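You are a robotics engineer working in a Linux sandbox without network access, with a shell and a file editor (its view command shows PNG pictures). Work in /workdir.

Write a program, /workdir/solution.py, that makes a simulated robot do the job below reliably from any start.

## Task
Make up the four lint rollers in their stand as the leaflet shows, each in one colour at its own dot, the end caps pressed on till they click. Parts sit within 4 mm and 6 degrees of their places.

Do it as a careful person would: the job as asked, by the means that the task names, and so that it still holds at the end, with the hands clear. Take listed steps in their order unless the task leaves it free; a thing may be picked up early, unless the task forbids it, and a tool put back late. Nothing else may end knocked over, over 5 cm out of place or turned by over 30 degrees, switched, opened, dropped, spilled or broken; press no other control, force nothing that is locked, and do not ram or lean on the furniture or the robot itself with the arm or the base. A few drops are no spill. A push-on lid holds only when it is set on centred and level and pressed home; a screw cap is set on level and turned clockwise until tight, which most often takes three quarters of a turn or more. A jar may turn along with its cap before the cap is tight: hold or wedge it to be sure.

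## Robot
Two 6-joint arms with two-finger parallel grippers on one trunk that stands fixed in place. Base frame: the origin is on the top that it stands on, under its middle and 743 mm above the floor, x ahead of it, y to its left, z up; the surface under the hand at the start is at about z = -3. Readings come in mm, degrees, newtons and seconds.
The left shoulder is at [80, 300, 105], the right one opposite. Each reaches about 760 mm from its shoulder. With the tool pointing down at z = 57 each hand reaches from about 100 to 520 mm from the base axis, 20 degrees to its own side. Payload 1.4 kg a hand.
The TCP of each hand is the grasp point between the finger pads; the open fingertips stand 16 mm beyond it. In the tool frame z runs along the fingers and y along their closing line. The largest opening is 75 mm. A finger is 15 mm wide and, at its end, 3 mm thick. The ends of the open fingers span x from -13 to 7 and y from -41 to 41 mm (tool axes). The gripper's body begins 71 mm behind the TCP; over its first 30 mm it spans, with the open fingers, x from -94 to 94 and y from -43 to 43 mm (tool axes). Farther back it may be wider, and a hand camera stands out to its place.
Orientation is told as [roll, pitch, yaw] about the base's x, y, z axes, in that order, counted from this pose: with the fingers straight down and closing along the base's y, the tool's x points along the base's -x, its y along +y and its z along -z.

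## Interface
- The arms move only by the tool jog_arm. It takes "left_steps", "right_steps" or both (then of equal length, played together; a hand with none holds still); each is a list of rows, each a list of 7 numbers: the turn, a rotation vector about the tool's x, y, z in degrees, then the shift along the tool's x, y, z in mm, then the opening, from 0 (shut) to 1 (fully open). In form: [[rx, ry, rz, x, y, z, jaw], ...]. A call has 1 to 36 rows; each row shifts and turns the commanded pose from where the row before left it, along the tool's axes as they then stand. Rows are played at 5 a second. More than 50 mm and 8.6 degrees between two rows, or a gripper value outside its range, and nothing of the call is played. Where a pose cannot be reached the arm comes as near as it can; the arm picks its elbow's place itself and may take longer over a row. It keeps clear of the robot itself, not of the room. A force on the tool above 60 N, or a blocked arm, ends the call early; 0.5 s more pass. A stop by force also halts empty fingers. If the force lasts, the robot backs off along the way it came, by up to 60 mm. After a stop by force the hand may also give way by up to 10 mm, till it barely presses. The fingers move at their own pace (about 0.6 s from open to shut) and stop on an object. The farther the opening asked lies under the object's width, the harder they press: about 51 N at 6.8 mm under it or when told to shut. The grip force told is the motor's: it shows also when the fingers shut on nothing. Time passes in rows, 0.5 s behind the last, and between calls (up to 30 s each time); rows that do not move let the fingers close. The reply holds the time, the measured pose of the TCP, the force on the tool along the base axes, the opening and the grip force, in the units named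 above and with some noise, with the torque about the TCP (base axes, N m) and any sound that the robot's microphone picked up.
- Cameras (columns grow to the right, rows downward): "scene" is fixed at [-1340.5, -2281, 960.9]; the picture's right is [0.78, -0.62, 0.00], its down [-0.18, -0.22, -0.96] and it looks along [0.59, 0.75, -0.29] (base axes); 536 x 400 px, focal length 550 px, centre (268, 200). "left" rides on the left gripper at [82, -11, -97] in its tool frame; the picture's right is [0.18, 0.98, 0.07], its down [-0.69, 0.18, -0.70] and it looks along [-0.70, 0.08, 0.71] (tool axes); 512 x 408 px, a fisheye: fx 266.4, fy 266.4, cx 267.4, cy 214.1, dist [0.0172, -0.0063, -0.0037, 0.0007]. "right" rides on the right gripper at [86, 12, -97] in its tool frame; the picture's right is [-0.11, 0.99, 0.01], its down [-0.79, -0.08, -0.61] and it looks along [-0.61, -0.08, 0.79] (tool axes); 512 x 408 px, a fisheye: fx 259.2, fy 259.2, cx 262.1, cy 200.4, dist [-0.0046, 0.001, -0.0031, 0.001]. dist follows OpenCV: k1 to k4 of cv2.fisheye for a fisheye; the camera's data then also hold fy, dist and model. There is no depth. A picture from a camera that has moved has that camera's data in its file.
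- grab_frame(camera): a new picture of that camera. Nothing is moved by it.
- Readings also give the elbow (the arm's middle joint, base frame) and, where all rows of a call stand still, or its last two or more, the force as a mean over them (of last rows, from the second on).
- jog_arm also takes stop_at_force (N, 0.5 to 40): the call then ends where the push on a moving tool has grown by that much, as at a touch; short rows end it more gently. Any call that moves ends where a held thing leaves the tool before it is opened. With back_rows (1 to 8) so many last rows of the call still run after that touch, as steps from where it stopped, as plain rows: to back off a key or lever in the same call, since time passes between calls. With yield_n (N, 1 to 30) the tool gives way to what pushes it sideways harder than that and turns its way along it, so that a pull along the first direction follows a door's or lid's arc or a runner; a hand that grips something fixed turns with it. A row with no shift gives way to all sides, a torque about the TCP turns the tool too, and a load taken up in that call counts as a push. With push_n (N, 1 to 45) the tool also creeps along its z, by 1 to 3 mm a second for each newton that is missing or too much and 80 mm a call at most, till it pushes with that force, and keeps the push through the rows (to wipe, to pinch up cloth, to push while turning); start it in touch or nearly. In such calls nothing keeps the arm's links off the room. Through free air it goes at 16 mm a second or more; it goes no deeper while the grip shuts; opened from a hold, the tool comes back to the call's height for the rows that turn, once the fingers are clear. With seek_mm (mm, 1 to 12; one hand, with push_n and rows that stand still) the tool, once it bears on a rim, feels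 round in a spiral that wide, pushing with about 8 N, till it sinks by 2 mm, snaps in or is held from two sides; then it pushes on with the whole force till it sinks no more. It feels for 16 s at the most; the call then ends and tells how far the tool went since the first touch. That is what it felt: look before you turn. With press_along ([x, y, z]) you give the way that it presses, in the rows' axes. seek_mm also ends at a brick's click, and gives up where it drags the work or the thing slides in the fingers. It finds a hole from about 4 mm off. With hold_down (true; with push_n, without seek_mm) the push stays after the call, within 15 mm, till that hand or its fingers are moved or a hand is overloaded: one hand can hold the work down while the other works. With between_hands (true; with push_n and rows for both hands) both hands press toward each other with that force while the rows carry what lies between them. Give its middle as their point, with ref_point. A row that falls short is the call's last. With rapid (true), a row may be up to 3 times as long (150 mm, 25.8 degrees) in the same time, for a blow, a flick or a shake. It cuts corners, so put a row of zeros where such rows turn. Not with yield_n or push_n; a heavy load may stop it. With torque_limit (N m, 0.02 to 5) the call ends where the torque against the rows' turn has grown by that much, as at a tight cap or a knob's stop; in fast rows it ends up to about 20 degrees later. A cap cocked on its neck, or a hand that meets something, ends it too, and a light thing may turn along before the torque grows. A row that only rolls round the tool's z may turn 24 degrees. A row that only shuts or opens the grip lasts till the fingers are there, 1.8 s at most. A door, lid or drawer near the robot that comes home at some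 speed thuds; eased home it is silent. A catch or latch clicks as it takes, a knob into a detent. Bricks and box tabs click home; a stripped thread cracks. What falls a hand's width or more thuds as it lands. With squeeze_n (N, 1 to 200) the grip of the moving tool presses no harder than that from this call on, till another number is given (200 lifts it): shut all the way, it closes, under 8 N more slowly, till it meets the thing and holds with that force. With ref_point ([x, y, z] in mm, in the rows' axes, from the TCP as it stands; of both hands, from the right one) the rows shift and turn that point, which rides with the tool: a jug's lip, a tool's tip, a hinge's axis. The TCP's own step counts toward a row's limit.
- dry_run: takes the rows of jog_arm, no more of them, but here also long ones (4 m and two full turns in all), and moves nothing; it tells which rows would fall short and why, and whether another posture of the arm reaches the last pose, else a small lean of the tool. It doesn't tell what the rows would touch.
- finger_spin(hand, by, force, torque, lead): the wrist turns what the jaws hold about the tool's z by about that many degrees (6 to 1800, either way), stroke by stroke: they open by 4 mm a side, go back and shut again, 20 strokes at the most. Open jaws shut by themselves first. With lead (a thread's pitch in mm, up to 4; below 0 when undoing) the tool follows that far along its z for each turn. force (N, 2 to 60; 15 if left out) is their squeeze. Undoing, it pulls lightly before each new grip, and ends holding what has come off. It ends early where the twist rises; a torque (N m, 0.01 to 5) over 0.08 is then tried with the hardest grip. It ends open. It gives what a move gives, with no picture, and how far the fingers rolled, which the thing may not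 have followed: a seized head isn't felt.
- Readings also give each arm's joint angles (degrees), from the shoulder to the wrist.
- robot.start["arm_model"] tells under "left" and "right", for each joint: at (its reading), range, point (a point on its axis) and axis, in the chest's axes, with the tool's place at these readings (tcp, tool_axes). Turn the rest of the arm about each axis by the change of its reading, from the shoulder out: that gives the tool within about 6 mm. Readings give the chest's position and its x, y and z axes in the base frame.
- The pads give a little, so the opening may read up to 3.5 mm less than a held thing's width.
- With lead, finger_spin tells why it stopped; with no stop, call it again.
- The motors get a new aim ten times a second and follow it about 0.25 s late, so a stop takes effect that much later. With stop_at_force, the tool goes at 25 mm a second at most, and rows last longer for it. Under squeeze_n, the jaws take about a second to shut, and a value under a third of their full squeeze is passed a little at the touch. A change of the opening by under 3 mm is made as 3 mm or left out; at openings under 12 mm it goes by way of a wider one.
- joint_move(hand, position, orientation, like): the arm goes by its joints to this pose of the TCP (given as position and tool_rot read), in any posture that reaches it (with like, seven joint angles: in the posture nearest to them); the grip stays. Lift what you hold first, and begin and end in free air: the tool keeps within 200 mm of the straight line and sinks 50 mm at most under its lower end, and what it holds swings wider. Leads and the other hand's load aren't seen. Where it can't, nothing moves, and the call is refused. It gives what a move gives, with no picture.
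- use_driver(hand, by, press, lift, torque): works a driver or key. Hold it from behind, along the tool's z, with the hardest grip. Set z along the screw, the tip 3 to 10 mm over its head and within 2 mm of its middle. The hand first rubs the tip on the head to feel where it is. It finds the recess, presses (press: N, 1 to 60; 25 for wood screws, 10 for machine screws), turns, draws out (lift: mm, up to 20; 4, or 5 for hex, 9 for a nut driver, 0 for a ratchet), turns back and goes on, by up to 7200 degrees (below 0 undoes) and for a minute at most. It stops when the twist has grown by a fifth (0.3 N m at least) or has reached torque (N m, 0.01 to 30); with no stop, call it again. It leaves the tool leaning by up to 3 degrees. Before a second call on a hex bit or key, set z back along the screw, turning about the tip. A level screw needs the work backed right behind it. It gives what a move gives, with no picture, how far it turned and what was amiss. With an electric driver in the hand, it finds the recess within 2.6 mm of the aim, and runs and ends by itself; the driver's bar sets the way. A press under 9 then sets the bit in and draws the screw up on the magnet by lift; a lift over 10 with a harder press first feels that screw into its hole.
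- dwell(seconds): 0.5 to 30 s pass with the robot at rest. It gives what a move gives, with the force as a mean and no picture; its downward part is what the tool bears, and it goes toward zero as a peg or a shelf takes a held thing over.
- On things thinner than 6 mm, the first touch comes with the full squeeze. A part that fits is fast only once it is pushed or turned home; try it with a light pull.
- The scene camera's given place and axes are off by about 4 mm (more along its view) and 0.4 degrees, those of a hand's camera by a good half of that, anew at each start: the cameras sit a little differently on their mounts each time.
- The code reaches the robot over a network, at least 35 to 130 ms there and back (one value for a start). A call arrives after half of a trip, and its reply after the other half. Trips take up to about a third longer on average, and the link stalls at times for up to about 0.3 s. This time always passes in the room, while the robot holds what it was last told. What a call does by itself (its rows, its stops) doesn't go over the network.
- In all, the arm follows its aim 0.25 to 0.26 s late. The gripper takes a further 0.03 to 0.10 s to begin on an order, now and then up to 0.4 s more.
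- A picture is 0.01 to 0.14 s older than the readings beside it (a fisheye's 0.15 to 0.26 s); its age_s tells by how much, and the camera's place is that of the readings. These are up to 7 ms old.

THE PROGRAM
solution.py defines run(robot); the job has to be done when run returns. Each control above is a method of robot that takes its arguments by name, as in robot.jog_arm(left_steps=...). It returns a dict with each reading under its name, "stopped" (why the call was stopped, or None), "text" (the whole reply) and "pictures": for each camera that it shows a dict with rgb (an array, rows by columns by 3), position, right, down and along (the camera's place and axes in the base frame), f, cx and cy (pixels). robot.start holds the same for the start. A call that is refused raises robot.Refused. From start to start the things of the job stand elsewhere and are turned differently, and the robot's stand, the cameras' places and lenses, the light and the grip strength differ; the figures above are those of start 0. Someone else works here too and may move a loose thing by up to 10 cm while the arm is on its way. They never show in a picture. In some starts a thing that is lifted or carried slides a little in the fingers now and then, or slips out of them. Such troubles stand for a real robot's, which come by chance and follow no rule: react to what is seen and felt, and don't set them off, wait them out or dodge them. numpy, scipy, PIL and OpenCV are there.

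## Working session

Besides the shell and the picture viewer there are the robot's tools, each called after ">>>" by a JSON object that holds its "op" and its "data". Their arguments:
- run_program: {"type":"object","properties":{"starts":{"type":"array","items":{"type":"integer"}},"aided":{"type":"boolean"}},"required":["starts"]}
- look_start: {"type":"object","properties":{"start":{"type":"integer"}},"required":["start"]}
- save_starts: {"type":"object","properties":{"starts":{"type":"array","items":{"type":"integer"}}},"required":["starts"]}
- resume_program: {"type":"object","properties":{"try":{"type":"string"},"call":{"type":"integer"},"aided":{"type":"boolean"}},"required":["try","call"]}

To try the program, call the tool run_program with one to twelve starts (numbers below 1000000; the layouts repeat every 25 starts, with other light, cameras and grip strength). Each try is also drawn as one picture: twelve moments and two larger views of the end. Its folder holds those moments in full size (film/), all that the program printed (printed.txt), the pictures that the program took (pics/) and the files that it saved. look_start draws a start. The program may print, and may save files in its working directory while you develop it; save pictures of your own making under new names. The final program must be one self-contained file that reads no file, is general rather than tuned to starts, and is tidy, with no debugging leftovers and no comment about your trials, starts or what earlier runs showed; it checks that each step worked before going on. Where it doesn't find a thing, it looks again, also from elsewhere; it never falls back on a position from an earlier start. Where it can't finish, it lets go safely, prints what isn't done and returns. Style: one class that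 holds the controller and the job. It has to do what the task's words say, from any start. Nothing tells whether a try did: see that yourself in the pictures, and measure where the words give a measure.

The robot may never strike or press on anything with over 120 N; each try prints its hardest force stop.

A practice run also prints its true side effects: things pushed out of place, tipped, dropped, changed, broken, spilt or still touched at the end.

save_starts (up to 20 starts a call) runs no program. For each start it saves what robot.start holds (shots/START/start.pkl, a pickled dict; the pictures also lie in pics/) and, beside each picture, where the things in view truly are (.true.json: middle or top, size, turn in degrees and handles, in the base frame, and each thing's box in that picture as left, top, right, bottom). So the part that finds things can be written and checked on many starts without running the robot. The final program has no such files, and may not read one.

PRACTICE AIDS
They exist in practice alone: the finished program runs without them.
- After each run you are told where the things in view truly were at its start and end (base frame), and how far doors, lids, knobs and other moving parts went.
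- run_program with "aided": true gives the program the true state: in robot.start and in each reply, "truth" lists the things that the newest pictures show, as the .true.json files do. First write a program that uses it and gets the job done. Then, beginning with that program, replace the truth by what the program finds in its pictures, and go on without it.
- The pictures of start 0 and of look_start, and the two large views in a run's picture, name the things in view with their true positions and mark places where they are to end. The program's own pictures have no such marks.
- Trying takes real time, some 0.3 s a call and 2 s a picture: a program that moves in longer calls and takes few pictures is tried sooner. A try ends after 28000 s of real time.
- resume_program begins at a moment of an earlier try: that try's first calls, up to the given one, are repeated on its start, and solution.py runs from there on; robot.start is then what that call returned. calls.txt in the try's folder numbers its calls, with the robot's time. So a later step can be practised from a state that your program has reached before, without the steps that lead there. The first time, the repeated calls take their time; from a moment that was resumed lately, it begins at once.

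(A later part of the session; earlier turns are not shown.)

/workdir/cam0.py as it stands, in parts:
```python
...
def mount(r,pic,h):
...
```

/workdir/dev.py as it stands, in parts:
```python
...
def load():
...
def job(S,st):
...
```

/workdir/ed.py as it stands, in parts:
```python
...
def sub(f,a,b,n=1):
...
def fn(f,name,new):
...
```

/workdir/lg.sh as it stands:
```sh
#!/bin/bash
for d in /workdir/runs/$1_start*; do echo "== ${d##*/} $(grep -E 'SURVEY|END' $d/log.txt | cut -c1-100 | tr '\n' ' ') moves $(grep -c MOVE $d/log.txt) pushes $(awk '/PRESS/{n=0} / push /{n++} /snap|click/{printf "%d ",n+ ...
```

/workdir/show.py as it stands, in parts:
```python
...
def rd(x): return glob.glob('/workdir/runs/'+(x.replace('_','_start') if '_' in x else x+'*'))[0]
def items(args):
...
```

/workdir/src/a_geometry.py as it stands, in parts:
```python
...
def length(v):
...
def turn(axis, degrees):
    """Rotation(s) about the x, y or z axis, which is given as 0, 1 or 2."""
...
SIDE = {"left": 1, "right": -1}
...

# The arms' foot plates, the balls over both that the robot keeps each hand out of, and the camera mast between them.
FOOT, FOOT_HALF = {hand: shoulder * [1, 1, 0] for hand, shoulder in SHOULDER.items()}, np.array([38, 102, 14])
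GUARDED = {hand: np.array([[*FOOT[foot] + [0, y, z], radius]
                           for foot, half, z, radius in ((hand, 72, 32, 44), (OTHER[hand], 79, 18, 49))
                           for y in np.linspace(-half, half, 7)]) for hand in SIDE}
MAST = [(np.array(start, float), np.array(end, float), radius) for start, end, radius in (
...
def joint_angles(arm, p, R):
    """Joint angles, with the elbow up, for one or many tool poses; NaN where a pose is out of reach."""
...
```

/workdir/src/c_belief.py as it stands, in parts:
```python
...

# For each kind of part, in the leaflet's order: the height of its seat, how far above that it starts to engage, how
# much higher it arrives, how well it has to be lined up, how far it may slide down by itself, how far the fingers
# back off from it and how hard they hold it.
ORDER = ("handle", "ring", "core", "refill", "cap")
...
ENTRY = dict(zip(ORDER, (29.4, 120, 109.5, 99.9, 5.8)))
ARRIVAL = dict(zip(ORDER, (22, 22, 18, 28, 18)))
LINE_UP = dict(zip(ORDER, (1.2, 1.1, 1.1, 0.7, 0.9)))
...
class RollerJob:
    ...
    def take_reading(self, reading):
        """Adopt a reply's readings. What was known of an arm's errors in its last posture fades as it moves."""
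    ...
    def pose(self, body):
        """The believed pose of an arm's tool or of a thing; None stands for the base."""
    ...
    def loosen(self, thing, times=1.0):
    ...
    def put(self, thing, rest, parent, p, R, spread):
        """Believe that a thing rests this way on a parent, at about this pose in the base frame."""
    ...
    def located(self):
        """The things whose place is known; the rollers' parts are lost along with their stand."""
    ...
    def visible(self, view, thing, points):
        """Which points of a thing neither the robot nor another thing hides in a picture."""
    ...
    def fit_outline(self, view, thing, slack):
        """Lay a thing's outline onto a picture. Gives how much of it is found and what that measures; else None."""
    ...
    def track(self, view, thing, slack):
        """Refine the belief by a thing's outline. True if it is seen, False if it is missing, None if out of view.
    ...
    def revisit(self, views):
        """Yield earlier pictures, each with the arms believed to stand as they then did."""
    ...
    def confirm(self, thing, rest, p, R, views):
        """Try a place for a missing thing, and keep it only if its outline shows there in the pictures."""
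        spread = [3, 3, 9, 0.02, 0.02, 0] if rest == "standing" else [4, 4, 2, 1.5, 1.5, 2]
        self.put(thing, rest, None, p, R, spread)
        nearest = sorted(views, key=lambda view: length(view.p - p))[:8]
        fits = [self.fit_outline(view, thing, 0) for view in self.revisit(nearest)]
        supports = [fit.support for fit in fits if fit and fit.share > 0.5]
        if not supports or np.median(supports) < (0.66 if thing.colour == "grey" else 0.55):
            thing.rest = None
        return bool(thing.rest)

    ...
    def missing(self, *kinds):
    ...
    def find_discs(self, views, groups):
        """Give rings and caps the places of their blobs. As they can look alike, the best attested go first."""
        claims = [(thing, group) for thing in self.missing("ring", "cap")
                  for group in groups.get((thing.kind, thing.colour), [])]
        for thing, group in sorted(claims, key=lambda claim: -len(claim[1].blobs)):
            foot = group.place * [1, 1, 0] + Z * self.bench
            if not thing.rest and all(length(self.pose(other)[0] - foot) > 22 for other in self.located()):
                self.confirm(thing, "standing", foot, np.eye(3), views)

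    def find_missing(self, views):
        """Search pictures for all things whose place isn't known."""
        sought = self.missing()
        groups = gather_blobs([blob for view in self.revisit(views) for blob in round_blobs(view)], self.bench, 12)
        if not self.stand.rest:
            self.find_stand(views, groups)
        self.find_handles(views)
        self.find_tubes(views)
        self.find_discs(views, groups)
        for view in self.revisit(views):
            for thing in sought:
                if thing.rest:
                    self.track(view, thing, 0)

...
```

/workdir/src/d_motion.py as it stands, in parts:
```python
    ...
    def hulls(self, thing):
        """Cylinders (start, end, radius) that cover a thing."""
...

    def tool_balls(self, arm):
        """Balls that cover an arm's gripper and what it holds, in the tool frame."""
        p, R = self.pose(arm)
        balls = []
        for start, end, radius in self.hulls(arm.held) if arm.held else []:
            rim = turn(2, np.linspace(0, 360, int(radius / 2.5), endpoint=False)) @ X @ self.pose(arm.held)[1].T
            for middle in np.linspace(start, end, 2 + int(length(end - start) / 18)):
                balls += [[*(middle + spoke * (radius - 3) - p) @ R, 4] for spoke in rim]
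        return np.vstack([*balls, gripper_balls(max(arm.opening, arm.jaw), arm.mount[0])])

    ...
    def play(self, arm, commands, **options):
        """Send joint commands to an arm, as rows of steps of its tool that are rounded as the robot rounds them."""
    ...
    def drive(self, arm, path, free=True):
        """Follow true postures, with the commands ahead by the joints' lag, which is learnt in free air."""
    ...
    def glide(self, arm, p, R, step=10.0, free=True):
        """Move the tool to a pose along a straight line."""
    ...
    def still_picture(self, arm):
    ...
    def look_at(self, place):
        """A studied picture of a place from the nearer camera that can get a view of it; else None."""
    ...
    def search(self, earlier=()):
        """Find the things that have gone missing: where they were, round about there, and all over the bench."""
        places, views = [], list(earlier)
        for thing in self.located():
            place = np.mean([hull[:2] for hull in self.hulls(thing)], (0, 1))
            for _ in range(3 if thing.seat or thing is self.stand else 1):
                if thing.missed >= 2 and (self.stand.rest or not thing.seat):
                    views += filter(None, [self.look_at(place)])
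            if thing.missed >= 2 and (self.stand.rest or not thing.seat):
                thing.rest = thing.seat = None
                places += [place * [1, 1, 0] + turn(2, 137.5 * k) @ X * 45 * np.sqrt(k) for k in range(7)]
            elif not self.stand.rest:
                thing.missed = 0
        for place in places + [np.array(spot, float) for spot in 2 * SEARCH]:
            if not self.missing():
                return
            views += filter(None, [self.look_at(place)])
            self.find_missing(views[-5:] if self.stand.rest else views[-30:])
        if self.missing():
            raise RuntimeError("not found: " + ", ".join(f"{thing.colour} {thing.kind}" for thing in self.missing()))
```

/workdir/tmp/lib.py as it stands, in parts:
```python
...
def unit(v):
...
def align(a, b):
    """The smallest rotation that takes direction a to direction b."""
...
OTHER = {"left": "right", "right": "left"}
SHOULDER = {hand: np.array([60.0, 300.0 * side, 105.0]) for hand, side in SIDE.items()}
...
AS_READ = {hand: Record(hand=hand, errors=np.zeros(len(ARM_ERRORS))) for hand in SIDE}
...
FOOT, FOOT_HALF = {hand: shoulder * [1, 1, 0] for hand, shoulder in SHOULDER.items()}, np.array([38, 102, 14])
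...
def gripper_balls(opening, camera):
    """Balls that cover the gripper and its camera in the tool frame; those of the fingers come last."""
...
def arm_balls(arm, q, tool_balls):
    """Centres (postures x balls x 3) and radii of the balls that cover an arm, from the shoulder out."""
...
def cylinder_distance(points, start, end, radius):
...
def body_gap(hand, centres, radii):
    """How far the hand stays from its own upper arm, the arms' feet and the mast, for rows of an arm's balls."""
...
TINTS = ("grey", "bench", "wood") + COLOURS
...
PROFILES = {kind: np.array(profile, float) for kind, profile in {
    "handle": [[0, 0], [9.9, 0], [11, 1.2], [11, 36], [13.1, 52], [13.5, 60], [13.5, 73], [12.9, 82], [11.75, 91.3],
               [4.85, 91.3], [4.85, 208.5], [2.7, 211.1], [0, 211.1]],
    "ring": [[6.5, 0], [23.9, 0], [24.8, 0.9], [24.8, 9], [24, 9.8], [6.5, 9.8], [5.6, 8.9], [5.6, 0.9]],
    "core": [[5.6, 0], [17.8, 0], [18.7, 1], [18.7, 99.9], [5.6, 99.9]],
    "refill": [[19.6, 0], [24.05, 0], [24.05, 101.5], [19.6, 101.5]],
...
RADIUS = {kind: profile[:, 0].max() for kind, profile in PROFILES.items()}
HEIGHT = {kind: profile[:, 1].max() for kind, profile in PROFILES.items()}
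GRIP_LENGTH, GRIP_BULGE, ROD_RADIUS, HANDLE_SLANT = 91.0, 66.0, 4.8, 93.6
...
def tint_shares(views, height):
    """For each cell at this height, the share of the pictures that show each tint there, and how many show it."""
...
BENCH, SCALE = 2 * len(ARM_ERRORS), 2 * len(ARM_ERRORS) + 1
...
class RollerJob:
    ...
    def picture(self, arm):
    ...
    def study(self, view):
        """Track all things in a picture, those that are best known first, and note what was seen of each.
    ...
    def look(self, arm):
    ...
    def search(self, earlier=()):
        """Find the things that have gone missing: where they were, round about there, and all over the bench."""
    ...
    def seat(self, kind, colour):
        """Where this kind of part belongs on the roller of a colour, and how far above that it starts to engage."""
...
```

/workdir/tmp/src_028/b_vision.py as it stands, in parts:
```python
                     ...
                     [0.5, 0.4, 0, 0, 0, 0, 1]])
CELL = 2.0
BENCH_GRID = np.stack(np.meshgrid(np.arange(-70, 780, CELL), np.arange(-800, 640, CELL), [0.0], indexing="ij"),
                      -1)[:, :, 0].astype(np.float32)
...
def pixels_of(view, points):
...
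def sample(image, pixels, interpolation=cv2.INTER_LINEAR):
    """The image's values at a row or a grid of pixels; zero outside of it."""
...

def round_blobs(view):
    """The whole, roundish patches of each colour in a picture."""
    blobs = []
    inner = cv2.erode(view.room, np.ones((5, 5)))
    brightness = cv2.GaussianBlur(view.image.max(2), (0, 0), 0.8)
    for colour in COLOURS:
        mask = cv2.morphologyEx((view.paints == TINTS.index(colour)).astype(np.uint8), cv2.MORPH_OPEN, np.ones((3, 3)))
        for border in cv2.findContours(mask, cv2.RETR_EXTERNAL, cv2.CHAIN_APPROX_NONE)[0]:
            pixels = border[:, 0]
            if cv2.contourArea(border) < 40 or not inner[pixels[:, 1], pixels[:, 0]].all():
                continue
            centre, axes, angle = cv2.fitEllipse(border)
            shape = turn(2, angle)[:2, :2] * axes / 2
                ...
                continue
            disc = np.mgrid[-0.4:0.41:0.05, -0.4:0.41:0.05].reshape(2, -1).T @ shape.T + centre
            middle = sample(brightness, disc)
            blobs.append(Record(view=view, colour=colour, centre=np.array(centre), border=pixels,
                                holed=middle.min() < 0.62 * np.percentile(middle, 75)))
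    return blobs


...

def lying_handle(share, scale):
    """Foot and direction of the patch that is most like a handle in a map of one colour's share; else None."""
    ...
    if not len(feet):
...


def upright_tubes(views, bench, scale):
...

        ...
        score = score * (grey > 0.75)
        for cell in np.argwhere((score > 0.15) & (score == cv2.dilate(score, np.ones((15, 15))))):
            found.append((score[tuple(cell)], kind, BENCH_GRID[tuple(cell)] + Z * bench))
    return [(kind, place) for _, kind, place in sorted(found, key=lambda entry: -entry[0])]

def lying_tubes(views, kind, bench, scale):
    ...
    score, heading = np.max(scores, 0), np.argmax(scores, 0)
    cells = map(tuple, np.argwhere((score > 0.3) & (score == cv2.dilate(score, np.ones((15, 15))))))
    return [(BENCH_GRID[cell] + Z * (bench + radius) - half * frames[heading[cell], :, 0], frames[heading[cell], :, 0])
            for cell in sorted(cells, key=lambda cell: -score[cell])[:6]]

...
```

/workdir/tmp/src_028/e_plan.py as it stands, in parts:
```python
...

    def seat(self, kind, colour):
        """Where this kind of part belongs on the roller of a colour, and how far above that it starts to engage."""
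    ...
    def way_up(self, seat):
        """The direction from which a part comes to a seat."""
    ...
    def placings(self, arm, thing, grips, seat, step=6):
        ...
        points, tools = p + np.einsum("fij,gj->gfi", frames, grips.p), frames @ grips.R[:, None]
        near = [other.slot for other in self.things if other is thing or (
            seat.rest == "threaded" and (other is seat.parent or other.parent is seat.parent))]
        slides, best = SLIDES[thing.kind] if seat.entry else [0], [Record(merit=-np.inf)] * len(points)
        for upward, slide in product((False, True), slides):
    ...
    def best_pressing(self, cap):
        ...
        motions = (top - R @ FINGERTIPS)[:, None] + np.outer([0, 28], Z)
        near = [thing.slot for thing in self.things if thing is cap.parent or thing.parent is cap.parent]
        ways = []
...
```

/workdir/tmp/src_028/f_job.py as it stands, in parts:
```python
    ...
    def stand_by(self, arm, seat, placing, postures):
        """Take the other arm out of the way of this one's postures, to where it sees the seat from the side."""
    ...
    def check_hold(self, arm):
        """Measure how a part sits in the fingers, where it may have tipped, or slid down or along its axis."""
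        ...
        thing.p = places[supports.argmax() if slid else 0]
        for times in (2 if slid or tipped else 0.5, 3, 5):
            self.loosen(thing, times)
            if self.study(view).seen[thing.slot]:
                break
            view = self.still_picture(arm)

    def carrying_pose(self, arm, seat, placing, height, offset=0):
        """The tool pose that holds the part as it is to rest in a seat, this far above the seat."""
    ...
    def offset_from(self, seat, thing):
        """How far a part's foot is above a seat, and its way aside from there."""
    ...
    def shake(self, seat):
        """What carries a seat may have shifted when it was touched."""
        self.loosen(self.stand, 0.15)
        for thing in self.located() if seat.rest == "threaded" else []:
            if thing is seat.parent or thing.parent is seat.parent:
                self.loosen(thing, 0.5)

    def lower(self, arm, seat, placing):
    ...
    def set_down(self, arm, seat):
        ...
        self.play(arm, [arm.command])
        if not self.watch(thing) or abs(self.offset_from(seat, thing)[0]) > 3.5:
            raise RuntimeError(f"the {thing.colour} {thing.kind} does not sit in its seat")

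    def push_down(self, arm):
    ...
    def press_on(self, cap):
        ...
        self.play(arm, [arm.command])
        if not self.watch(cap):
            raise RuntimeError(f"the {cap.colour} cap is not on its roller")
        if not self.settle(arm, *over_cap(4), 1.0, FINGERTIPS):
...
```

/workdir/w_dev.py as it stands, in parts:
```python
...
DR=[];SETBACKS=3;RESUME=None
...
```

```bash
cd /workdir && cat > t76.py <<'E'
import dev,glob,re,pickle,sys,numpy as np
S=dev.load()
def view(d,n):
    st,h,pic=pickle.load(open(d+'/v%04d.pkl'%n,'rb'));j=dev.job(S,st);j.robot=S.Record(grab_frame=lambda camera:{'pictures':{camera:pic}})
    return j,j.study(j.picture(j.arms[h]))
for d in sorted(glob.glob('/workdir/runs/028_*')):
    t=open(d+'/log.txt').read();out=[]
    for m in re.split(r'(?m)^(?=\d+ (?:MOVE|PRESS))',t)[1:]:
        s=re.search(r"\('(\w+)', '(\w+)'\)",m.split('\n')[0])
        k=re.search(r'(?m)^(\d+)   look.*held.*\n(\d+)   look.*held',m)
        if not s or not k: continue
        r=''
        for n in k.groups():
            j,v=view(d,int(n));seat=j.seat(*s.groups())
            r+={True:'T',False:'F',None:'-'}[v.seen.get(seat.parent.slot)]+str(sum(v.seen.get(x.slot) is True for x in j.things if x.parent is seat.parent))
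        out.append(s.group(1)[:3]+':'+r+('' if 'T' in r else '@'+k.group(1)))
    print(d[14:],*out,flush=True)
E
OMP_NUM_THREADS=1 timeout 570 python t76.py
```

```text
028_start1 han:-0-0@92 han:T0-0 han:-0-0@157 han:-0-1@198 han:-1T3 rin:-0T0 rin:T0T0 rin:-0T0 rin:-0T0 cor:T1T0 cor:-0T0 cor:-0T0 cor:-0T0 ref:-0-1@611 ref:-0-1@656 ref:-0-1@697 ref:-0-1@741 cap:-0-2@779 cap:-0-2@845 cap:-0T3 cap:-0-2@966
028_start14 han:-0-0@91 han:T0T0 han:-0-0@179 han:-0T1 han:T0-0 han:T1T3 rin:-0-0@354
028_start15 han:-0-0@90 han:T0T0 han:-0-0@208 han:T1-1 han:T0T1 han:-0T3 rin:-0T0 rin:-0T0 rin:-0T0 rin:-0T0 cor:-0-0@615 cor:T1-0 cor:-0T0 cor:-0T0 ref:-0-1@778 ref:-0-0@841 ref:-0-1@897 ref:-0-1@934 cap:-0-2@975 cap:-0-2@1033 cap:-0-2@1107
028_start16 han:-0-0@90 han:-0-0@126 han:T0T0 han:-0T1 han:-0-0@285 han:-0-3@321 rin:-0T0 rin:-0T0 rin:-0T0 rin:-0T0 cor:-0T0 cor:T1T0 cor:-0T0 cor:-0-0@630 ref:-0-0@671 ref:-0-1@726 ref:-0-1@769 ref:-0-1@811 cap:-0-1@852 cap:-0-2@907 cap:-0T3 cap:-0-1@1027
028_start17 han:-0-0@93 han:-0-1@141 han:-0-2@200 han:-0-2@237 rin:T0T0 rin:-0T0 rin:-0T0 rin:-0T0 cor:-0T1 cor:-0T0 cor:-0T0 cor:-0T0 ref:-0-1@611 ref:-0-1@655 ref:-0-1@700 ref:-0-1@739 cap:-0-2@783 cap:-0-1@846 cap:-0-3@903 cap:-0-2@965
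028_start9 han:-0-0@98 han:T0T0 han:-0-1@177 han:T0T1 han:-0-1@253 han:-0-3@286 rin:-0T0 rin:-0T0 rin:-0T0 rin:-0T0 cor:-0T0 cor:-0T0 cor:-0T0 cor:T1T0 ref:-0-1@852 ref:-0-1@890 ref:-0-1@934 ref:T2-1 cap:-0-1@1027 cap:T2-1 cap:-0-1@1197 cap:-0-2@1250
```

```bash
cd /workdir && ./lg.sh 028 9; grep -h '!!' runs/02[68]*/log.txt | grep -v heard | sed 's/^[0-9]* *//; s/[-0-9.]\+/N/g' | cut -c1-260 | sort | uniq -c | sort -rn | head
```

```text
== 028_start1 80 SURVEY bench -1.5 scale 1.030 missing [] 1034 END real=2325  moves 22 pushes 6 7 7 8 
537   !! jog_arm right hand out of reach: row 1 (row 1: the arm would meet the other arm; short by 7.0 mm and 1.0 degrees)
539   !! jog_arm right hand out of reach: row 2 (row 2: the arm would meet the other arm; short by 8.0 mm and 0.0 degrees)
541   !! jog_arm right hand out of reach: row 1 (row 1: the arm would meet the other arm; short by 7.0 mm and 1.0 degrees)
543   !! jog_arm right hand out of reach: row 1 (row 1: the arm would meet the other arm; short by 6.0 mm and 1.0 degrees)
545   !! jog_arm right hand out of reach: row 1 (row 1: the arm would meet the other arm; short by 9.0 mm and 1.0 degrees)
547   !! jog_arm right hand out of reach: row 1 (row 1: the arm would meet the other arm; short by 6.0 mm and 1.0 degrees)
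549   !! jog_arm right hand out of reach: row 1 (row 1: the arm would meet the other arm; short by 6.0 mm and 1.0 degrees)
551 SETBACK the hand does not get to the grey core ['pick_up']
== 028_start14 79 SURVEY bench 0.1 scale 0.979 missing [] 626 END real=1267  moves 9 pushes 
333 SETBACK the right arm was held up on its way ['pick_up', 'travel']
337 SETBACK the right arm was held up on its way ['pick_up', 'travel']
372   !! jog_arm heard: thud
376 SETBACK the green ring does not sit in its seat ['set_down']
== 028_start15 78 SURVEY bench -5.6 scale 0.927 missing [] 2244 END real=3788  moves 23 pushes 7 8 8 
820   !! jog_arm stopped in row 6 (left hand): the held thing left the tool
822 SETBACK stopped in row 6 (left hand): the held thing left the tool ['set_down', 'travel', 'drive', 'drive', 'play', 'play']
1167   !! jog_arm stopped in row 8 (right hand): the held thing left the tool
1169 SETBACK stopped in row 8 (right hand): the held thing left the tool ['set_down', 'travel', 'drive', 'drive', 'play', 'play']
== 028_start16 78 SURVEY bench -7.3 scale 0.949 missing [] 1091 END real=2289  moves 24 pushes 7 7 6 8 
112 SETBACK the orange handle does not sit in its seat ['set_down']
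232 SETBACK the orange handle does not sit in its seat ['set_down']
707   !! jog_arm stopped in row 8 (left hand): the held thing left the tool
709 SETBACK stopped in row 8 (left hand): the held thing left the tool ['pick_up', 'glide', 'glide', 'drive', 'drive', 'play', 'play']
== 028_start17 80 SURVEY bench -4.1 scale 0.910 missing [] 1031 END real=2219  moves 21 pushes 7 7 7 7 
== 028_start9 84 SURVEY bench -1.3 scale 0.941 missing [] 1336 END real=2502  moves 34 pushes 4 5 4 
519   !! jog_arm left hand out of reach: row 3 (row 3: the arm would meet the robot's body; short by 8.0 mm and 0.0 degrees)
540   !! jog_arm right hand out of reach: row 3 (row 3: the arm would meet the other arm; short by 8.0 mm and 0.0 degrees)
542   !! jog_arm right hand out of reach: row 2 (row 2: the arm would meet the other arm; short by 6.0 mm and 1.0 degrees)
544   !! jog_arm right hand out of reach: row 2 (row 2: the arm would meet the other arm; short by 6.0 mm and 1.0 degrees)
546   !! jog_arm right hand out of reach: row 2 (row 2: the arm would meet the other arm; short by 6.0 mm and 1.0 degrees)
548   !! jog_arm right hand out of reach: row 1 (row 1: the arm would meet the other arm; short by 4.0 mm and 0.0 degrees)
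550   !! jog_arm right hand out of reach: row 1 (row 1: the arm would meet the other arm; short by 5.0 mm and 0.0 degrees)
552   !! jog_arm right hand out of reach: row 1 (row 1: the arm would meet the other arm; short by 4.0 mm and 0.0 degrees)
554 SETBACK the hand does not get to the green ring ['pick_up']
     29 !! jog_arm right hand out of reach, approached as far as the arm can: row N (row N: the arm would meet the other arm; short by N mm and N degrees)
      9 !! jog_arm right hand out of reach, approached as far as the arm can: row N (row N: the arm would meet the robot's body; short by N mm and N degrees)
      2 !! jog_arm stopped in row N (right hand): the held thing left the tool; the commanded pose is now the measured one
      2 !! jog_arm stopped in row N (left hand): the held thing left the tool; the commanded pose is now the measured one
      1 !! jog_arm left hand out of reach, approached as far as the arm can: row N (row N: the arm would meet the robot's body; short by N mm and N degrees)
```

```bash
cd /workdir && cat > t77.py <<'E'
import dev,glob,re,pickle,sys,numpy as np
S=dev.load()
for d in sorted(glob.glob('/workdir/runs/02[468]_*')+glob.glob('/workdir/runs/0[3-9]*')):
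    t=open(d+'/log.txt').read();bl={int(n) for n in re.findall(r'(?m)^(\d+) .*meet the other arm',t)}
    try: DR=pickle.load(open(d+'/drives.pkl','rb'))
    except Exception: continue
    j=dev.job(S,sorted(glob.glob(d+'/c0*.pkl'))[0]);last={};k=0
    for n,h,held,free,q0,goal,cmd,q in DR:
        last[h]=q;o=S.OTHER[h];b=bool({n,n-1}&bl)
        c,r=S.arm_balls(S.AS_READ[h],np.array([cmd if not b else q]),S.gripper_balls(60,j.arms[h].mount[0]))
        g=S.cylinder_distance(c[0],S.FOOT[o],S.SHOULDER[o]+S.Z*50,0.1)-r;i=g.argmin()
        if (b or g[i]<66) and n>k+8: k=n;print(d[14:],n,h,'BLOCK' if b else 'ok','axis gap %.0f'%g[i],'ball',i,(c[0,i]-S.FOOT[o]).round(),r[i],'other q',last[o][:3].round(),'body %.0f'%S.body_gap(h,c,r)[0])
E
OMP_NUM_THREADS=1 timeout 570 python t77.py
```

```text
028_start1 538 right BLOCK axis gap 71 ball 31 [ 50. -56. 109.] 4.5 other q [ 15. -14. -13.] body 44
028_start1 548 right BLOCK axis gap 69 ball 37 [ 48. -66. 160.] 13.0 other q [ 15. -14. -13.] body 43
028_start9 536 right ok axis gap 64 ball 37 [ 46. -61. 164.] 13.0 other q [ 20. -15. -13.] body 49
028_start9 545 right BLOCK axis gap 58 ball 40 [ 66. -31. 153.] 15.0 other q [ 20. -15. -13.] body 23
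028_start9 558 right BLOCK axis gap 60 ball 40 [ 69. -16. 179.] 15.0 other q [ 20. -14. -12.] body 37
028_start9 567 right BLOCK axis gap 61 ball 40 [ 68. -32. 152.] 15.0 other q [ 19. -15. -12.] body 28
028_start9 577 right BLOCK axis gap 61 ball 40 [ 69. -32. 150.] 15.0 other q [ 19. -15. -12.] body 28
028_start9 587 right BLOCK axis gap 55 ball 40 [ 61. -32. 169.] 15.0 other q [ 18. -14. -13.] body 22
028_start9 597 right BLOCK axis gap 55 ball 40 [ 61. -32. 169.] 15.0 other q [ 18. -14. -13.] body 23
```

```bash
cd /workdir && cat > e1.py <<'E'
from ed import *
fn('f_job.py','watch','''
    def watch(self):
        """Look with both cameras. For each thing's slot: True if one sees it, False if it is missing, else None."""
        first, second = (self.look(arm).seen for arm in sorted(self.arms.values(), key=lambda arm: not arm.held))
        return {slot: seen if second[slot] is None else seen or second[slot] for slot, seen in first.items()}

    def verify(self, thing):
        """Whether a thing is seen where it is believed to be, if need be from other viewpoints."""
        seen = self.watch()[thing.slot]
        for _ in range(2):
            view = not seen and self.look_at(self.middle(thing))
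            seen = view.seen[thing.slot] if view else seen
        return seen
''')
sub('f_job.py','''        for times in (2 if slid or tipped else 0.5, 3, 5):
            self.loosen(thing, times)
            if self.study(view).seen[thing.slot]:
                break
            view = self.still_picture(arm)
''','''        self.loosen(thing, 2 if slid or tipped else 0.5)
        if not self.study(view).seen[thing.slot]:
            view = self.still_picture(arm)
            covariance = self.covariance.copy()
            self.loosen(thing, 3)
            if not self.track(view, thing, 4):
                self.covariance = covariance
''')
fn('f_job.py','engage','''
    def line_up(self, arm, seat, placing, aside):
        """Bring the held part just over the mouth of its seat, in hops that get the joints past their friction."""
        bias = np.zeros(3)
        for hop in range(7):
            self.glide(arm, *self.carrying_pose(arm, seat, placing, seat.entry + 11, 4 * placing.R[:, 1]))
            self.glide(arm, *self.carrying_pose(arm, seat, placing, seat.entry + 3, aside + bias))
            miss = self.offset_from(seat, arm.held)[1] - aside
            if length(miss) < LINE_UP[arm.held.kind] * (1 + hop / 6):
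                return
            bias = np.clip(bias - 0.5 * miss, -3, 3)

    def stir(self, arm, seat, placing, height):
        """Lower a handle in a narrow spiral, so that it finds the hole under its socket's funnel."""
        shares = np.linspace(0, 1, 17)[1:]
        top = self.offset_from(seat, arm.held)[0]
        p, R = self.carrying_pose(arm, seat, placing, top + (height - top) * shares[:, None],
                                  turn(2, 720 * shares) @ X * np.minimum(12 - 12 * shares, 3)[:, None])
        self.drive(arm, joint_angles(arm, p, R[None]), free=False)

    def engage(self, arm, seat, placing):
        """Line the held part up with its seat and start it; where it catches, lift it and try again a bit aside."""
        def entered():
            height, aside = self.offset_from(seat, thing)
            return height < seat.entry - ENTERED[thing.kind] and length(aside) < 3.5

        thing, roller, goal = arm.held, self.roller(seat.parent), max(seat.entry - 11, 0)
        for attempt in range(14):
            self.glide(arm, *self.carrying_pose(arm, seat, placing, seat.entry + 9))
            if attempt:
                self.check_hold(arm)
            self.play(arm, [arm.command])
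            seen = self.watch()
            if roller and not any(seen[other.slot] for other in roller):
                seat.parent.missed += 1
                if seat.parent.missed > 4:
                    break
                self.stand_by(arm, seat, placing, arm.q)
            elif seen[thing.slot] is not False or attempt >= 2:
                radius = 0.5 * LINE_UP[thing.kind] * np.sqrt(max(attempt - 1, 0))
                self.line_up(arm, seat, placing, turn(2, 137.5 * attempt) @ X * radius)
                p, R = self.pose(arm)
                self.glide(arm, p - (self.offset_from(seat, thing)[0] - goal) * self.way_up(seat), R, 4, free=False)
                if not roller and not entered():
                    self.stir(arm, seat, placing, goal)
                self.shake(seat)
                if entered() and self.watch() and entered():
                    return
        self.glide(arm, *self.carrying_pose(arm, seat, placing, seat.entry + ARRIVAL[thing.kind]))
        raise RuntimeError(f"the {thing.colour} {thing.kind} does not go on")
''')
sub('f_job.py','''        for thing in self.located() if seat.rest == "threaded" else []:
            if thing is seat.parent or thing.parent is seat.parent:
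                self.loosen(thing, 0.5)
''','''        for thing in self.roller(seat.parent):
            self.loosen(thing, 0.5)
''')
sub('f_job.py','''        if not self.watch(thing) or abs(self.offset_from(seat, thing)[0]) > 3.5:
            raise RuntimeError(f"the {thing.colour} {thing.kind} does not sit in its seat")
''','''        if not self.verify(thing):
            raise RuntimeError(f"the {thing.colour} {thing.kind} is not seen in its seat")
        if self.offset_from(seat, thing)[0] > 5:
            if seat.rest == "socketed":
                self.put(thing, "lying", None, *self.pose(thing), np.ones(6))
            raise RuntimeError(f"the {thing.colour} {thing.kind} is not down in its seat")
''')
sub('f_job.py','if not self.watch(cap):','if not self.watch()[cap.slot]:')
sub('f_job.py','        self.watch(cap)\n','        self.watch()\n')
sub('e_plan.py','''        near = [other.slot for other in self.things if other is thing or (
            seat.rest == "threaded" and (other is seat.parent or other.parent is seat.parent))]
''','''        near = [other.slot for other in [thing] + self.roller(seat.parent)]
''')
sub('e_plan.py','''[thing.slot for thing in self.things if thing is cap.parent or thing.parent is cap.parent]''','[thing.slot for thing in self.roller(cap.parent)]')
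sub('e_plan.py','''    def seat(self, kind''','''    def roller(self, carrier):
        """A handle and the parts on it; nothing for any other carrier."""
        return [thing for thing in self.things
                if carrier and carrier.kind == "handle" and (thing is carrier or thing.parent is carrier)]

    def seat(self, kind''')
sub('d_motion.py','''    def tool_balls(''','''    def middle(self, thing):
        return np.mean([hull[:2] for hull in self.hulls(thing)], (0, 1))

    def tool_balls(''')
sub('d_motion.py','place = np.mean([hull[:2] for hull in self.hulls(thing)], (0, 1))','place = self.middle(thing)')
sub('c_belief.py','''# For each kind of part, in the leaflet's order: the height of its seat, how far above that it starts to engage, how
# much higher it arrives, how well it has to be lined up, how far it may slide down by itself, how far the fingers
# back off from it and how hard they hold it.''','''# For each kind of part, in the leaflet's order: the height of its seat, how far above that it starts to engage, how
# much lower it is surely in, how much higher it arrives, how well it has to be lined up, how far it may slide down by
# itself, how far the fingers back off from it, how hard they hold it and what it weighs.''')
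sub('c_belief.py','ARRIVAL = ','ENTERED = dict(zip(ORDER, (6.8, 4.5, 4.5, 4.5, 2.4)))\nARRIVAL = ')
sub('a_geometry.py','''# The arms' foot plates, the balls over both that the robot keeps each hand out of, and the camera mast between them.''','''# The arms' foot plates, the balls over them that the robot keeps each hand out of, and the camera mast between them.''')
sub('a_geometry.py','''GUARDED = {hand: np.array([[*FOOT[foot] + [0, y, z], radius]
                           for foot, half, z, radius in ((hand, 72, 32, 44), (OTHER[hand], 79, 18, 49))
                           for y in np.linspace(-half, half, 7)]) for hand in SIDE}''','''GUARDED = {hand: np.array([[*FOOT[hand] + [0, y, 32], 44] for y in np.linspace(-72, 72, 7)]
                          + [[*FOOT[OTHER[hand]] + [0, y, 18], 49] for y in np.linspace(-79, 79, 7)]
                          + [[*FOOT[OTHER[hand]] + Z * z, 72] for z in (105, 155)]) for hand in SIDE}''')
E
python e1.py; python t73.py 026 028 2>&1 | cut -c1-220 | head -30; cat t73.py | head -30
```

```text
handle 73 of 133 ok mean [-9.94 -0.09 -0.33  0.37 -0.19] sd [1.06 0.68 0.66 0.92 0.8 ] fail mean [-3.51  0.27  0.01  2.45 -0.49]
    by forward -2.4:0/2 -1.6:2/4 -0.8:25/32 0.0:24/46 0.8:20/39 1.6:2/9 2.4:0/1
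ring 52 of 52 ok mean [-10.84   0.04  -0.06   0.59   0.02] sd [0.76 0.37 0.6  0.61 0.66] fail mean 
    by forward -2.4:0/0 -1.6:0/0 -0.8:6/6 0.0:37/37 0.8:9/9 1.6:0/0 2.4:0/0
core 50 of 64 ok mean [-11.03   0.07   0.01   0.41   0.14] sd [0.82 0.63 0.55 0.98 0.55] fail mean [ 0.92 -0.08 -0.37  8.71 -1.  ]
    by forward -2.4:0/0 -1.6:2/3 -0.8:12/16 0.0:20/26 0.8:14/15 1.6:2/4 2.4:0/0
refill 47 of 49 ok mean [-11.56  -0.08   0.05  -0.27   0.09] sd [1.   0.36 0.44 0.96 0.49] fail mean [-2.45 -0.24  0.82  3.68  0.41]
    by forward -2.4:0/0 -1.6:0/0 -0.8:7/7 0.0:36/38 0.8:4/4 1.6:0/0 2.4:0/0
cap 47 of 55 ok mean [-5.06  0.13 -0.05  0.62  0.03] sd [0.45 0.38 0.57 0.59 0.53] fail mean [0.86 0.02 0.48 3.35 0.35]
    by forward -2.4:0/0 -1.6:0/0 -0.8:7/9 0.0:23/28 0.8:17/18 1.6:0/0 2.4:0/0
from show import *
import re
rows={}
for d in sorted(sum((glob.glob('runs/%s_*'%a) for a in sys.argv[1:]),[])):
    if not os.path.exists(d+'/drives.pkl'): continue
    D={x[0]:x for x in pickle.load(open(d+'/drives.pkl','rb'))};L=open(d+'/log.txt').read().split('\n')
    for i,l in enumerate(L):
        m=re.match(r'(\d+)\s+over mouth (\S+) \[(.*)\]',l)
        if m and 'glide' in L[i-1] and 'over mouth' in L[i-2] and 'over mouth' in L[i-3] and 'glide' in L[i-4]:
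            x=D[int(m.group(1))];ch=S.arm_chain(S.AS_READ[x[1]],x[7]);pt=ch.p-S.Z*(60 if x[2] in('handle','core','refill') else 15)
            f=S.unit((S.arm_jacobian(ch,pt)[:3]@S.deflection(ch,pt,S.Z))*[1,1,0])[:2];g=np.array([-f[1],f[0]])*S.SIDE[x[1]]
            pre=np.array(re.search(r'\[(.*)\]',L[i-2]).group(1).split(),float);post=np.array(m.group(3).split(),float)
            rows.setdefault(x[2],[]).append([float(m.group(2)),pre@f,pre@g,post@f,post@g])
for k,r in rows.items():
    r=np.array(r);ok=r[:,0]<(-3.5 if k=='cap' else -7)
    print(k,ok.sum(),'of',len(r),'ok mean',r[ok].mean(0),'sd',r[ok].std(0),'fail mean',r[~ok].mean(0) if (~ok).any() else '')
    print('    by forward',*['%.1f:%d/%d'%(a,(ok&(abs(r[:,1]-a)<.4)).sum(),(abs(r[:,1]-a)<.4).sum()) for a in np.arange(-2.4,2.5,.8)])
```

```bash
cd /workdir && cat > e1.py <<'E'
from ed import *
sub('f_job.py','''        thing, roller, goal = arm.held, self.roller(seat.parent), max(seat.entry - 11, 0)
''','''        thing, roller, goal, unseen = arm.held, self.roller(seat.parent), max(seat.entry - 11, 0), 0
''')
sub('f_job.py','''                seat.parent.missed += 1
                if seat.parent.missed > 4:
                    break
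''','''                unseen += 1
                if unseen > 3:
                    self.stand.missed = 2
                    break
''')
sub('d_motion.py','''            place = self.middle(thing)
            for _ in range(3 if thing.seat or thing is self.stand else 1):
                if thing.missed >= 2 and (self.stand.rest or not thing.seat):
                    views += filter(None, [self.look_at(place)])
            if thing.missed >= 2 and (self.stand.rest or not thing.seat):
                thing.rest = thing.seat = None
                places += [place * [1, 1, 0] + turn(2, 137.5 * k) @ X * 45 * np.sqrt(k) for k in range(7)]
            elif not self.stand.rest:
                thing.missed = 0
''','''            if thing.missed < 2:
                continue
            place, thing.missed = self.middle(thing), int(bool(self.stand.rest)) if thing.seat else 3
            for _ in range(3 if thing.seat or thing is self.stand else 1):
                views += filter(None, [thing.missed and self.look_at(place)])
            if thing.missed >= 3:
                thing.rest = thing.seat = None
                places += [place * [1, 1, 0] + turn(2, 137.5 * k) @ X * 45 * np.sqrt(k) for k in range(7)]
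            thing.missed = 0
''')
sub('b_vision.py','''            disc = np.mgrid[-0.4:0.41:0.05, -0.4:0.41:0.05].reshape(2, -1).T @ shape.T + centre
            middle = sample(brightness, disc)
            blobs.append(Record(view=view, colour=colour, centre=np.array(centre), border=pixels,
                                holed=middle.min() < 0.62 * np.percentile(middle, 75)))
''','''            blobs.append(Record(view=view, colour=colour, centre=np.array(centre), border=pixels,
                                holed=shows_hole(view, DISC_MIDDLE @ shape.T + centre)))
''')
sub('b_vision.py','''    brightness = cv2.GaussianBlur(view.image.max(2), (0, 0), 0.8)
    for colour''','''    for colour''')
sub('b_vision.py','''def round_blobs(''','''def shows_hole(view, pixels):
    """Whether there is a dark hole among some pixels of a part's face."""
    brightness = sample(cv2.GaussianBlur(view.image.max(2), (0, 0), 0.8), pixels)
    return brightness.min() < 0.62 * np.percentile(brightness, 75)


def round_blobs(''')
sub('b_vision.py','CELL = 2.0\n','DISC_MIDDLE = np.mgrid[-0.4:0.41:0.05, -0.4:0.41:0.05].reshape(2, -1).T\nCELL = 2.0\n')
sub('b_vision.py','''def lying_handle(''','''def peaks(score, least):
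    """The cells at which a map of the bench has peaks of at least this height, the highest first."""
    cells = map(tuple, np.argwhere((score > least) & (score == cv2.dilate(score, np.ones((15, 15))))))
    return sorted(cells, key=lambda cell: -score[cell])


def tumbled_pose(views, thing, start, bench, scale, random):
    """Middle and axis of a coloured part that may lie any way near a start: it fills its paint in all the pictures."""
    profile = PROFILES[thing.kind] - [0, HEIGHT[thing.kind] / 2]
    heights = np.linspace(*np.sort(profile[:, 1])[[0, -1]], 2 + int(HEIGHT[thing.kind] / 30))
    radii = np.where(heights > GRIP_LENGTH - HEIGHT[thing.kind] / 2, ROD_RADIUS, RADIUS[thing.kind] - 1)
    spokes = turn(2, np.arange(0, 360, 18 if len(heights) == 2 else 60)) @ X
    points = np.vstack([spokes * (radius + grown) + Z * (height + grown * np.sign(height)) for grown in (-1, 4)
                        for radius, height in zip(radii, heights)]) * scale
    weights = np.repeat([2, -1], len(points) // 2) / len(points)
    masks = [cv2.GaussianBlur(np.where(view.room, view.paints == TINTS.index(thing.colour), 0.5), (0, 0), 1)
             for view in views]
    poses = np.array([[*start, 0, 0, 0]])
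    for spread in np.geomspace(1, 0.03, 14):
        poses = random.normal(random.choice(poses, 500), spread * np.repeat([12 + heights[-1] / 3, 0.7], 3))
        poses[:, 3:] = axes = unit(poses[:, 3:])
        across = unit(np.cross(axes, Z))
        bodies = points @ np.stack([across, np.cross(axes, across), axes], 1)
        poses[:, 2] = np.maximum(poses[:, 2], bench - bodies[:, weights > 0, 2].min(1))
        score = sum(sample(mask, pixels_of(view, bodies + poses[:, None, :3])) for view, mask in zip(views, masks))
        poses = poses[np.argsort(-score @ weights)[:20]]
    return poses[0, :3], poses[0, 3:]


def lying_handle(''')
sub('b_vision.py','''        for cell in np.argwhere((score > 0.15) & (score == cv2.dilate(score, np.ones((15, 15))))):
            found.append((score[tuple(cell)], kind, BENCH_GRID[tuple(cell)] + Z * bench))
''','''        found += [(score[cell], kind, BENCH_GRID[cell] + Z * bench) for cell in peaks(score, 0.15)]
''')
sub('b_vision.py','''    cells = map(tuple, np.argwhere((score > 0.3) & (score == cv2.dilate(score, np.ones((15, 15))))))
    return [(BENCH''','''    return [(BENCH''')
sub('b_vision.py','''for cell in sorted(cells, key=lambda cell: -score[cell])[:6]]''','''for cell in peaks(score, 0.3)[:6]]''')
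E
python e1.py; cat t74.py; cat show.py; ls runs/028_start15/v*.pkl | awk -F/v '$2>"1165"' | head -30 | tr '\n' ' ' | sed 's#runs/028_start15/##g'; echo;  ls runs/028_start9/v*.pkl | awk -F/v '$2>"1100"' | head -30 | tr '\n' ' ' | sed 's#runs/028_start9/##g'
```

```text
"""t74.py run n0 x y z: crops of logged pictures nearest to a place"""
from show import *
d=rd(sys.argv[1]);P=np.array(sys.argv[3:6],float);c=[]
for f in sorted(glob.glob(d+'/v*.pkl')):
    n=int(f[-8:-4])
    if n<int(sys.argv[2]): continue
    st,h,pic=pickle.load(open(f,'rb'));R=np.column_stack([pic[k] for k in('right','down','along')]);u=S.project(pic,(P-pic['position'])@R)
    if 40<u[0]<470 and 30<u[1]<230: c.append((S.length(P-pic['position']),n,u,pic))
print(len(c));ims=[];W=int(os.environ.get('W',50))
for r,n,u,pic in sorted(c,key=lambda x:x[0])[:int(os.environ.get('N',12)):int(os.environ.get('ST',2))]:
    im=cv2.resize(cv2.getRectSubPix(pic['rgb'][...,::-1].copy(),(2*W,2*W),tuple(u)),(350,350),interpolation=cv2.INTER_CUBIC)[::-1,::-1].copy();cv2.putText(im,str(n),(5,20),0,0.7,(0,0,255),2);ims.append(im)
mont(ims,os.environ.get('O','tmp/a.png'),3,1)
"""show.py run:n ... : overlays of logged pictures (after studying them); run like 022_0; a bare n keeps the run"""
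from dev import *
from mont import mont
import os
S=load()
def at(d,n,job=None):
    fs=sorted(glob.glob(d+'/v*.pkl'));f=min(fs,key=lambda f:abs(int(f[-8:-4])-n))
    st,h,pic=pickle.load(open(f,'rb'));j=S.RollerJob.__new__(S.RollerJob);vars(j).update(upgrade(st));j.robot=S.Record(grab_frame=lambda camera:{'pictures':{camera:pic}})
    if not hasattr(j.arms[h],'palettes'):
        import t1
        job=job or t1.setup(d if os.path.exists(d+'/log.pkl') else rd('017_1'))[1]
        for k in j.arms: j.arms[k].palettes=getattr(job.arms[k],'palettes',[])
    for a in j.arms.values(): vars(a).setdefault('failures',[])
    return j,j.picture(j.arms[h])
def rd(x): return glob.glob('/workdir/runs/'+(x.replace('_','_start') if '_' in x else x+'*'))[0]
def items(args):
    for a in args:
        if ':' in a: run,a=a.split(':')
        yield rd(run),int(a)
if __name__=='__main__':
    k=float(os.environ.get('K',1.5));ims=[]
    for d,n in items(sys.argv[1:]):
        j,v=at(d,n);j.study(v);im=overlay(S,j,v,k)[int(float(os.environ.get('TOP',100))*k):].copy();cv2.putText(im,str(n),(5,20),0,0.7,(0,0,255),2);ims.append(im)
    mont(ims,'tmp/a.png',min(len(ims),int(os.environ.get('C',2))),1)
v1166.pkl v1174.pkl v1177.pkl v1180.pkl v1183.pkl v1186.pkl v1189.pkl v1192.pkl v1195.pkl v1198.pkl v1202.pkl v1206.pkl v1209.pkl v1213.pkl v1216.pkl v1219.pkl v1222.pkl v1225.pkl v1229.pkl v1232.pkl v1235.pkl v1238.pkl v1241.pkl v1244.pkl v1247.pkl v1250.pkl v1253.pkl v1256.pkl v1259.pkl v1262.pkl 
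v1100.pkl v1101.pkl v1105.pkl v1106.pkl v1109.pkl v1112.pkl v1115.pkl v1120.pkl v1127.pkl v1130.pkl v1138.pkl v1142.pkl v1145.pkl v1146.pkl v1156.pkl v1157.pkl v1161.pkl v1162.pkl v1167.pkl v1170.pkl v1171.pkl v1182.pkl v1183.pkl v1188.pkl v1192.pkl v1197.pkl v1202.pkl v1205.pkl v1206.pkl v1210.pkl 
```

```bash
cd /workdir && cat > e1.py <<'E'
from ed import *
sub('d_motion.py','''np.sqrt(k) for k in range(7)]
            thing.missed = 0
''','''np.sqrt(k) for k in range(7)]
            else:
                thing.missed = 0
''')
sub('c_belief.py','''    def find_missing(''','''    def top_side(self, cap, middle, axis, views):
        """The direction along an axis in which a cap has its top: away from the face that shows the hole."""
        votes = 0
        for view in self.revisit(views):
            facing = unit(view.p - middle) @ axis
            face = (middle + np.sign(facing) * axis * HEIGHT["cap"] / 2
                    + DISC_MIDDLE @ align(Z, axis).T[:2] * RADIUS["cap"])
            if self.visible(view, cap, face).all():
                votes += facing ** 3 * (-2 if shows_hole(view, pixels_of(view, face)) else 1)
        return axis * np.sign(votes)

    def find_tumbled(self, thing, views):
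        """Look for a coloured part that may lean, lie on something, stand on its rim or be upside down."""
        known = [hull for other in self.located() for hull in self.hulls(other)]
        for cell in peaks(cv2.GaussianBlur(tint_shares(views, self.bench + 15)[0][thing.colour], (0, 0), 5), 0.4)[:8]:
            start = BENCH_GRID[cell] + Z * (self.bench + 15)
            showing = [view for view in self.revisit(sorted(views, key=lambda view: length(view.p - start))[:8])
                       if self.visible(view, thing, start[None])[0]]
            if len(showing) < 3 or any(cylinder_distance(start, *hull) < 0 for hull in known):
                continue
            middle, axis = tumbled_pose(showing, thing, start, self.bench, self.scale, self.random)
            axis = self.top_side(thing, middle, axis, showing) if thing.kind == "cap" else axis
            foot = middle - axis * HEIGHT[thing.kind] / 2 * self.scale
            apart = all(cylinder_distance(middle, *hull) > 0 for hull in known)
            if axis.any() and apart and self.confirm(thing, "lying", foot, align(Z, axis), showing):
                return

    def find_missing(''')
sub('c_belief.py','''        self.find_discs(views, groups)
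''','''        self.find_discs(views, groups)
        for thing in self.missing("handle", "ring", "cap"):
            self.find_tumbled(thing, views)
''')
sub('c_belief.py','''            if not thing.rest and all(length(self.pose(other)[0] - foot) > 22 for other in self.located()):
                self.confirm''','''            if thing.rest or any(length(self.pose(other)[0] - foot) < 22 for other in self.located()):
                continue
            if thing.kind == "ring" or self.top_side(thing, group.place, Z, [blob.view for blob in group.blobs])[2] >= 0:
                self.confirm''')
sub('c_belief.py','''        spread = [3, 3, 9, 0.02, 0.02, 0] if rest == "standing" else [4, 4, 2, 1.5, 1.5, 2]
''','''        tilt = 5 if thing.kind in ("ring", "cap") else 1.7
        spread = [3, 3, 9, 0.02, 0.02, 0] if rest == "standing" else [4, 4, 2, tilt, tilt, tilt]
''')
E
python e1.py; cat > t78.py <<'E'
"""t78.py run n0 kind colour [count]: look for a thing in logged pictures, five at a time"""
from show import *
d=rd(sys.argv[1]);fs=[f for f in sorted(glob.glob(d+'/v*.pkl')) if int(f[-8:-4])>=int(sys.argv[2])][:int(sys.argv[5])]
if os.environ.get('NS'): fs=[d+'/v%04d.pkl'%int(n) for n in os.environ['NS'].split(',')]
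j=job(S,pickle.load(open(fs[0],'rb'))[0]);views=[]
c=[t for t in j.things if t.kind==sys.argv[3] and t.colour==sys.argv[4]];t=min(c,key=lambda t:(bool(t.rest),-t.missed))
conf=j.confirm
def confirm(th,rest,p,R,vs):
    r=conf(th,rest,p,R,vs)
    if os.environ.get('V'):
        keep=th.rest;th.rest=rest;print('    try',rest,p.round(),R[:,2],r,[round(f.support,2) for v in j.revisit(vs) for f in [j.fit_outline(v,th,0)] if f and f.share>.5]);th.rest=keep
    return r
j.confirm=confirm
for f in fs:
    st,h,pic=pickle.load(open(f,'rb'));j.take_reading(st['reading']);j.arms[h].slack=st['arms'][h].slack;j.robot=S.Record(grab_frame=lambda camera:{'pictures':{camera:pic}})
    t.rest=None
    for a in j.arms.values(): a.held=None
    views.append(j.look(j.arms[h]));t0=time.time();j.find_missing(views[-5:])
    print(f[-8:-4],'%.1fs'%(time.time()-t0),*([t.rest,j.middle(t)-S.Z*j.bench,t.R[:,2]] if t.rest else []))
E
export OMP_NUM_THREADS=1; timeout 500 python t78.py 028_15 1174 cap $(grep MOVE runs/028_start15/log.txt | tail -1 | awk '{print substr($5,1,1)}' | sed 's/^r/red/;s/^o/orange/;s/^g/green/;s/^b/blue/') 16
```

```text
1174 0.1s
1177 0.1s
1180 0.2s
1183 0.5s lying [ 452.88 -210.94    7.46] [ 0.02  0.   -1.  ]
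1186 0.7s lying [ 452.1 -210.6    8.2] [ 0.03  0.01 -1.  ]
1189 0.6s lying [ 449.1  -211.68   12.8 ] [ 0.61  0.3  -0.74]
1192 0.7s lying [ 452.64 -210.13    7.76] [ 0.02  0.02 -1.  ]
1195 0.7s lying [ 452.45 -210.05    7.74] [ 0.02  0.03 -1.  ]
1198 0.6s lying [ 452.96 -209.35    6.94] [ 0.03  0.03 -1.  ]
1202 0.5s lying [ 452.81 -209.74    7.26] [ 0.02  0.04 -1.  ]
1206 0.5s lying [ 452.81 -209.78    7.23] [ 0.02  0.04 -1.  ]
1209 0.4s lying [ 452.19 -209.85    7.74] [ 0.02  0.   -1.  ]
1213 0.2s
1216 0.2s
1219 0.2s
1222 0.2s
```

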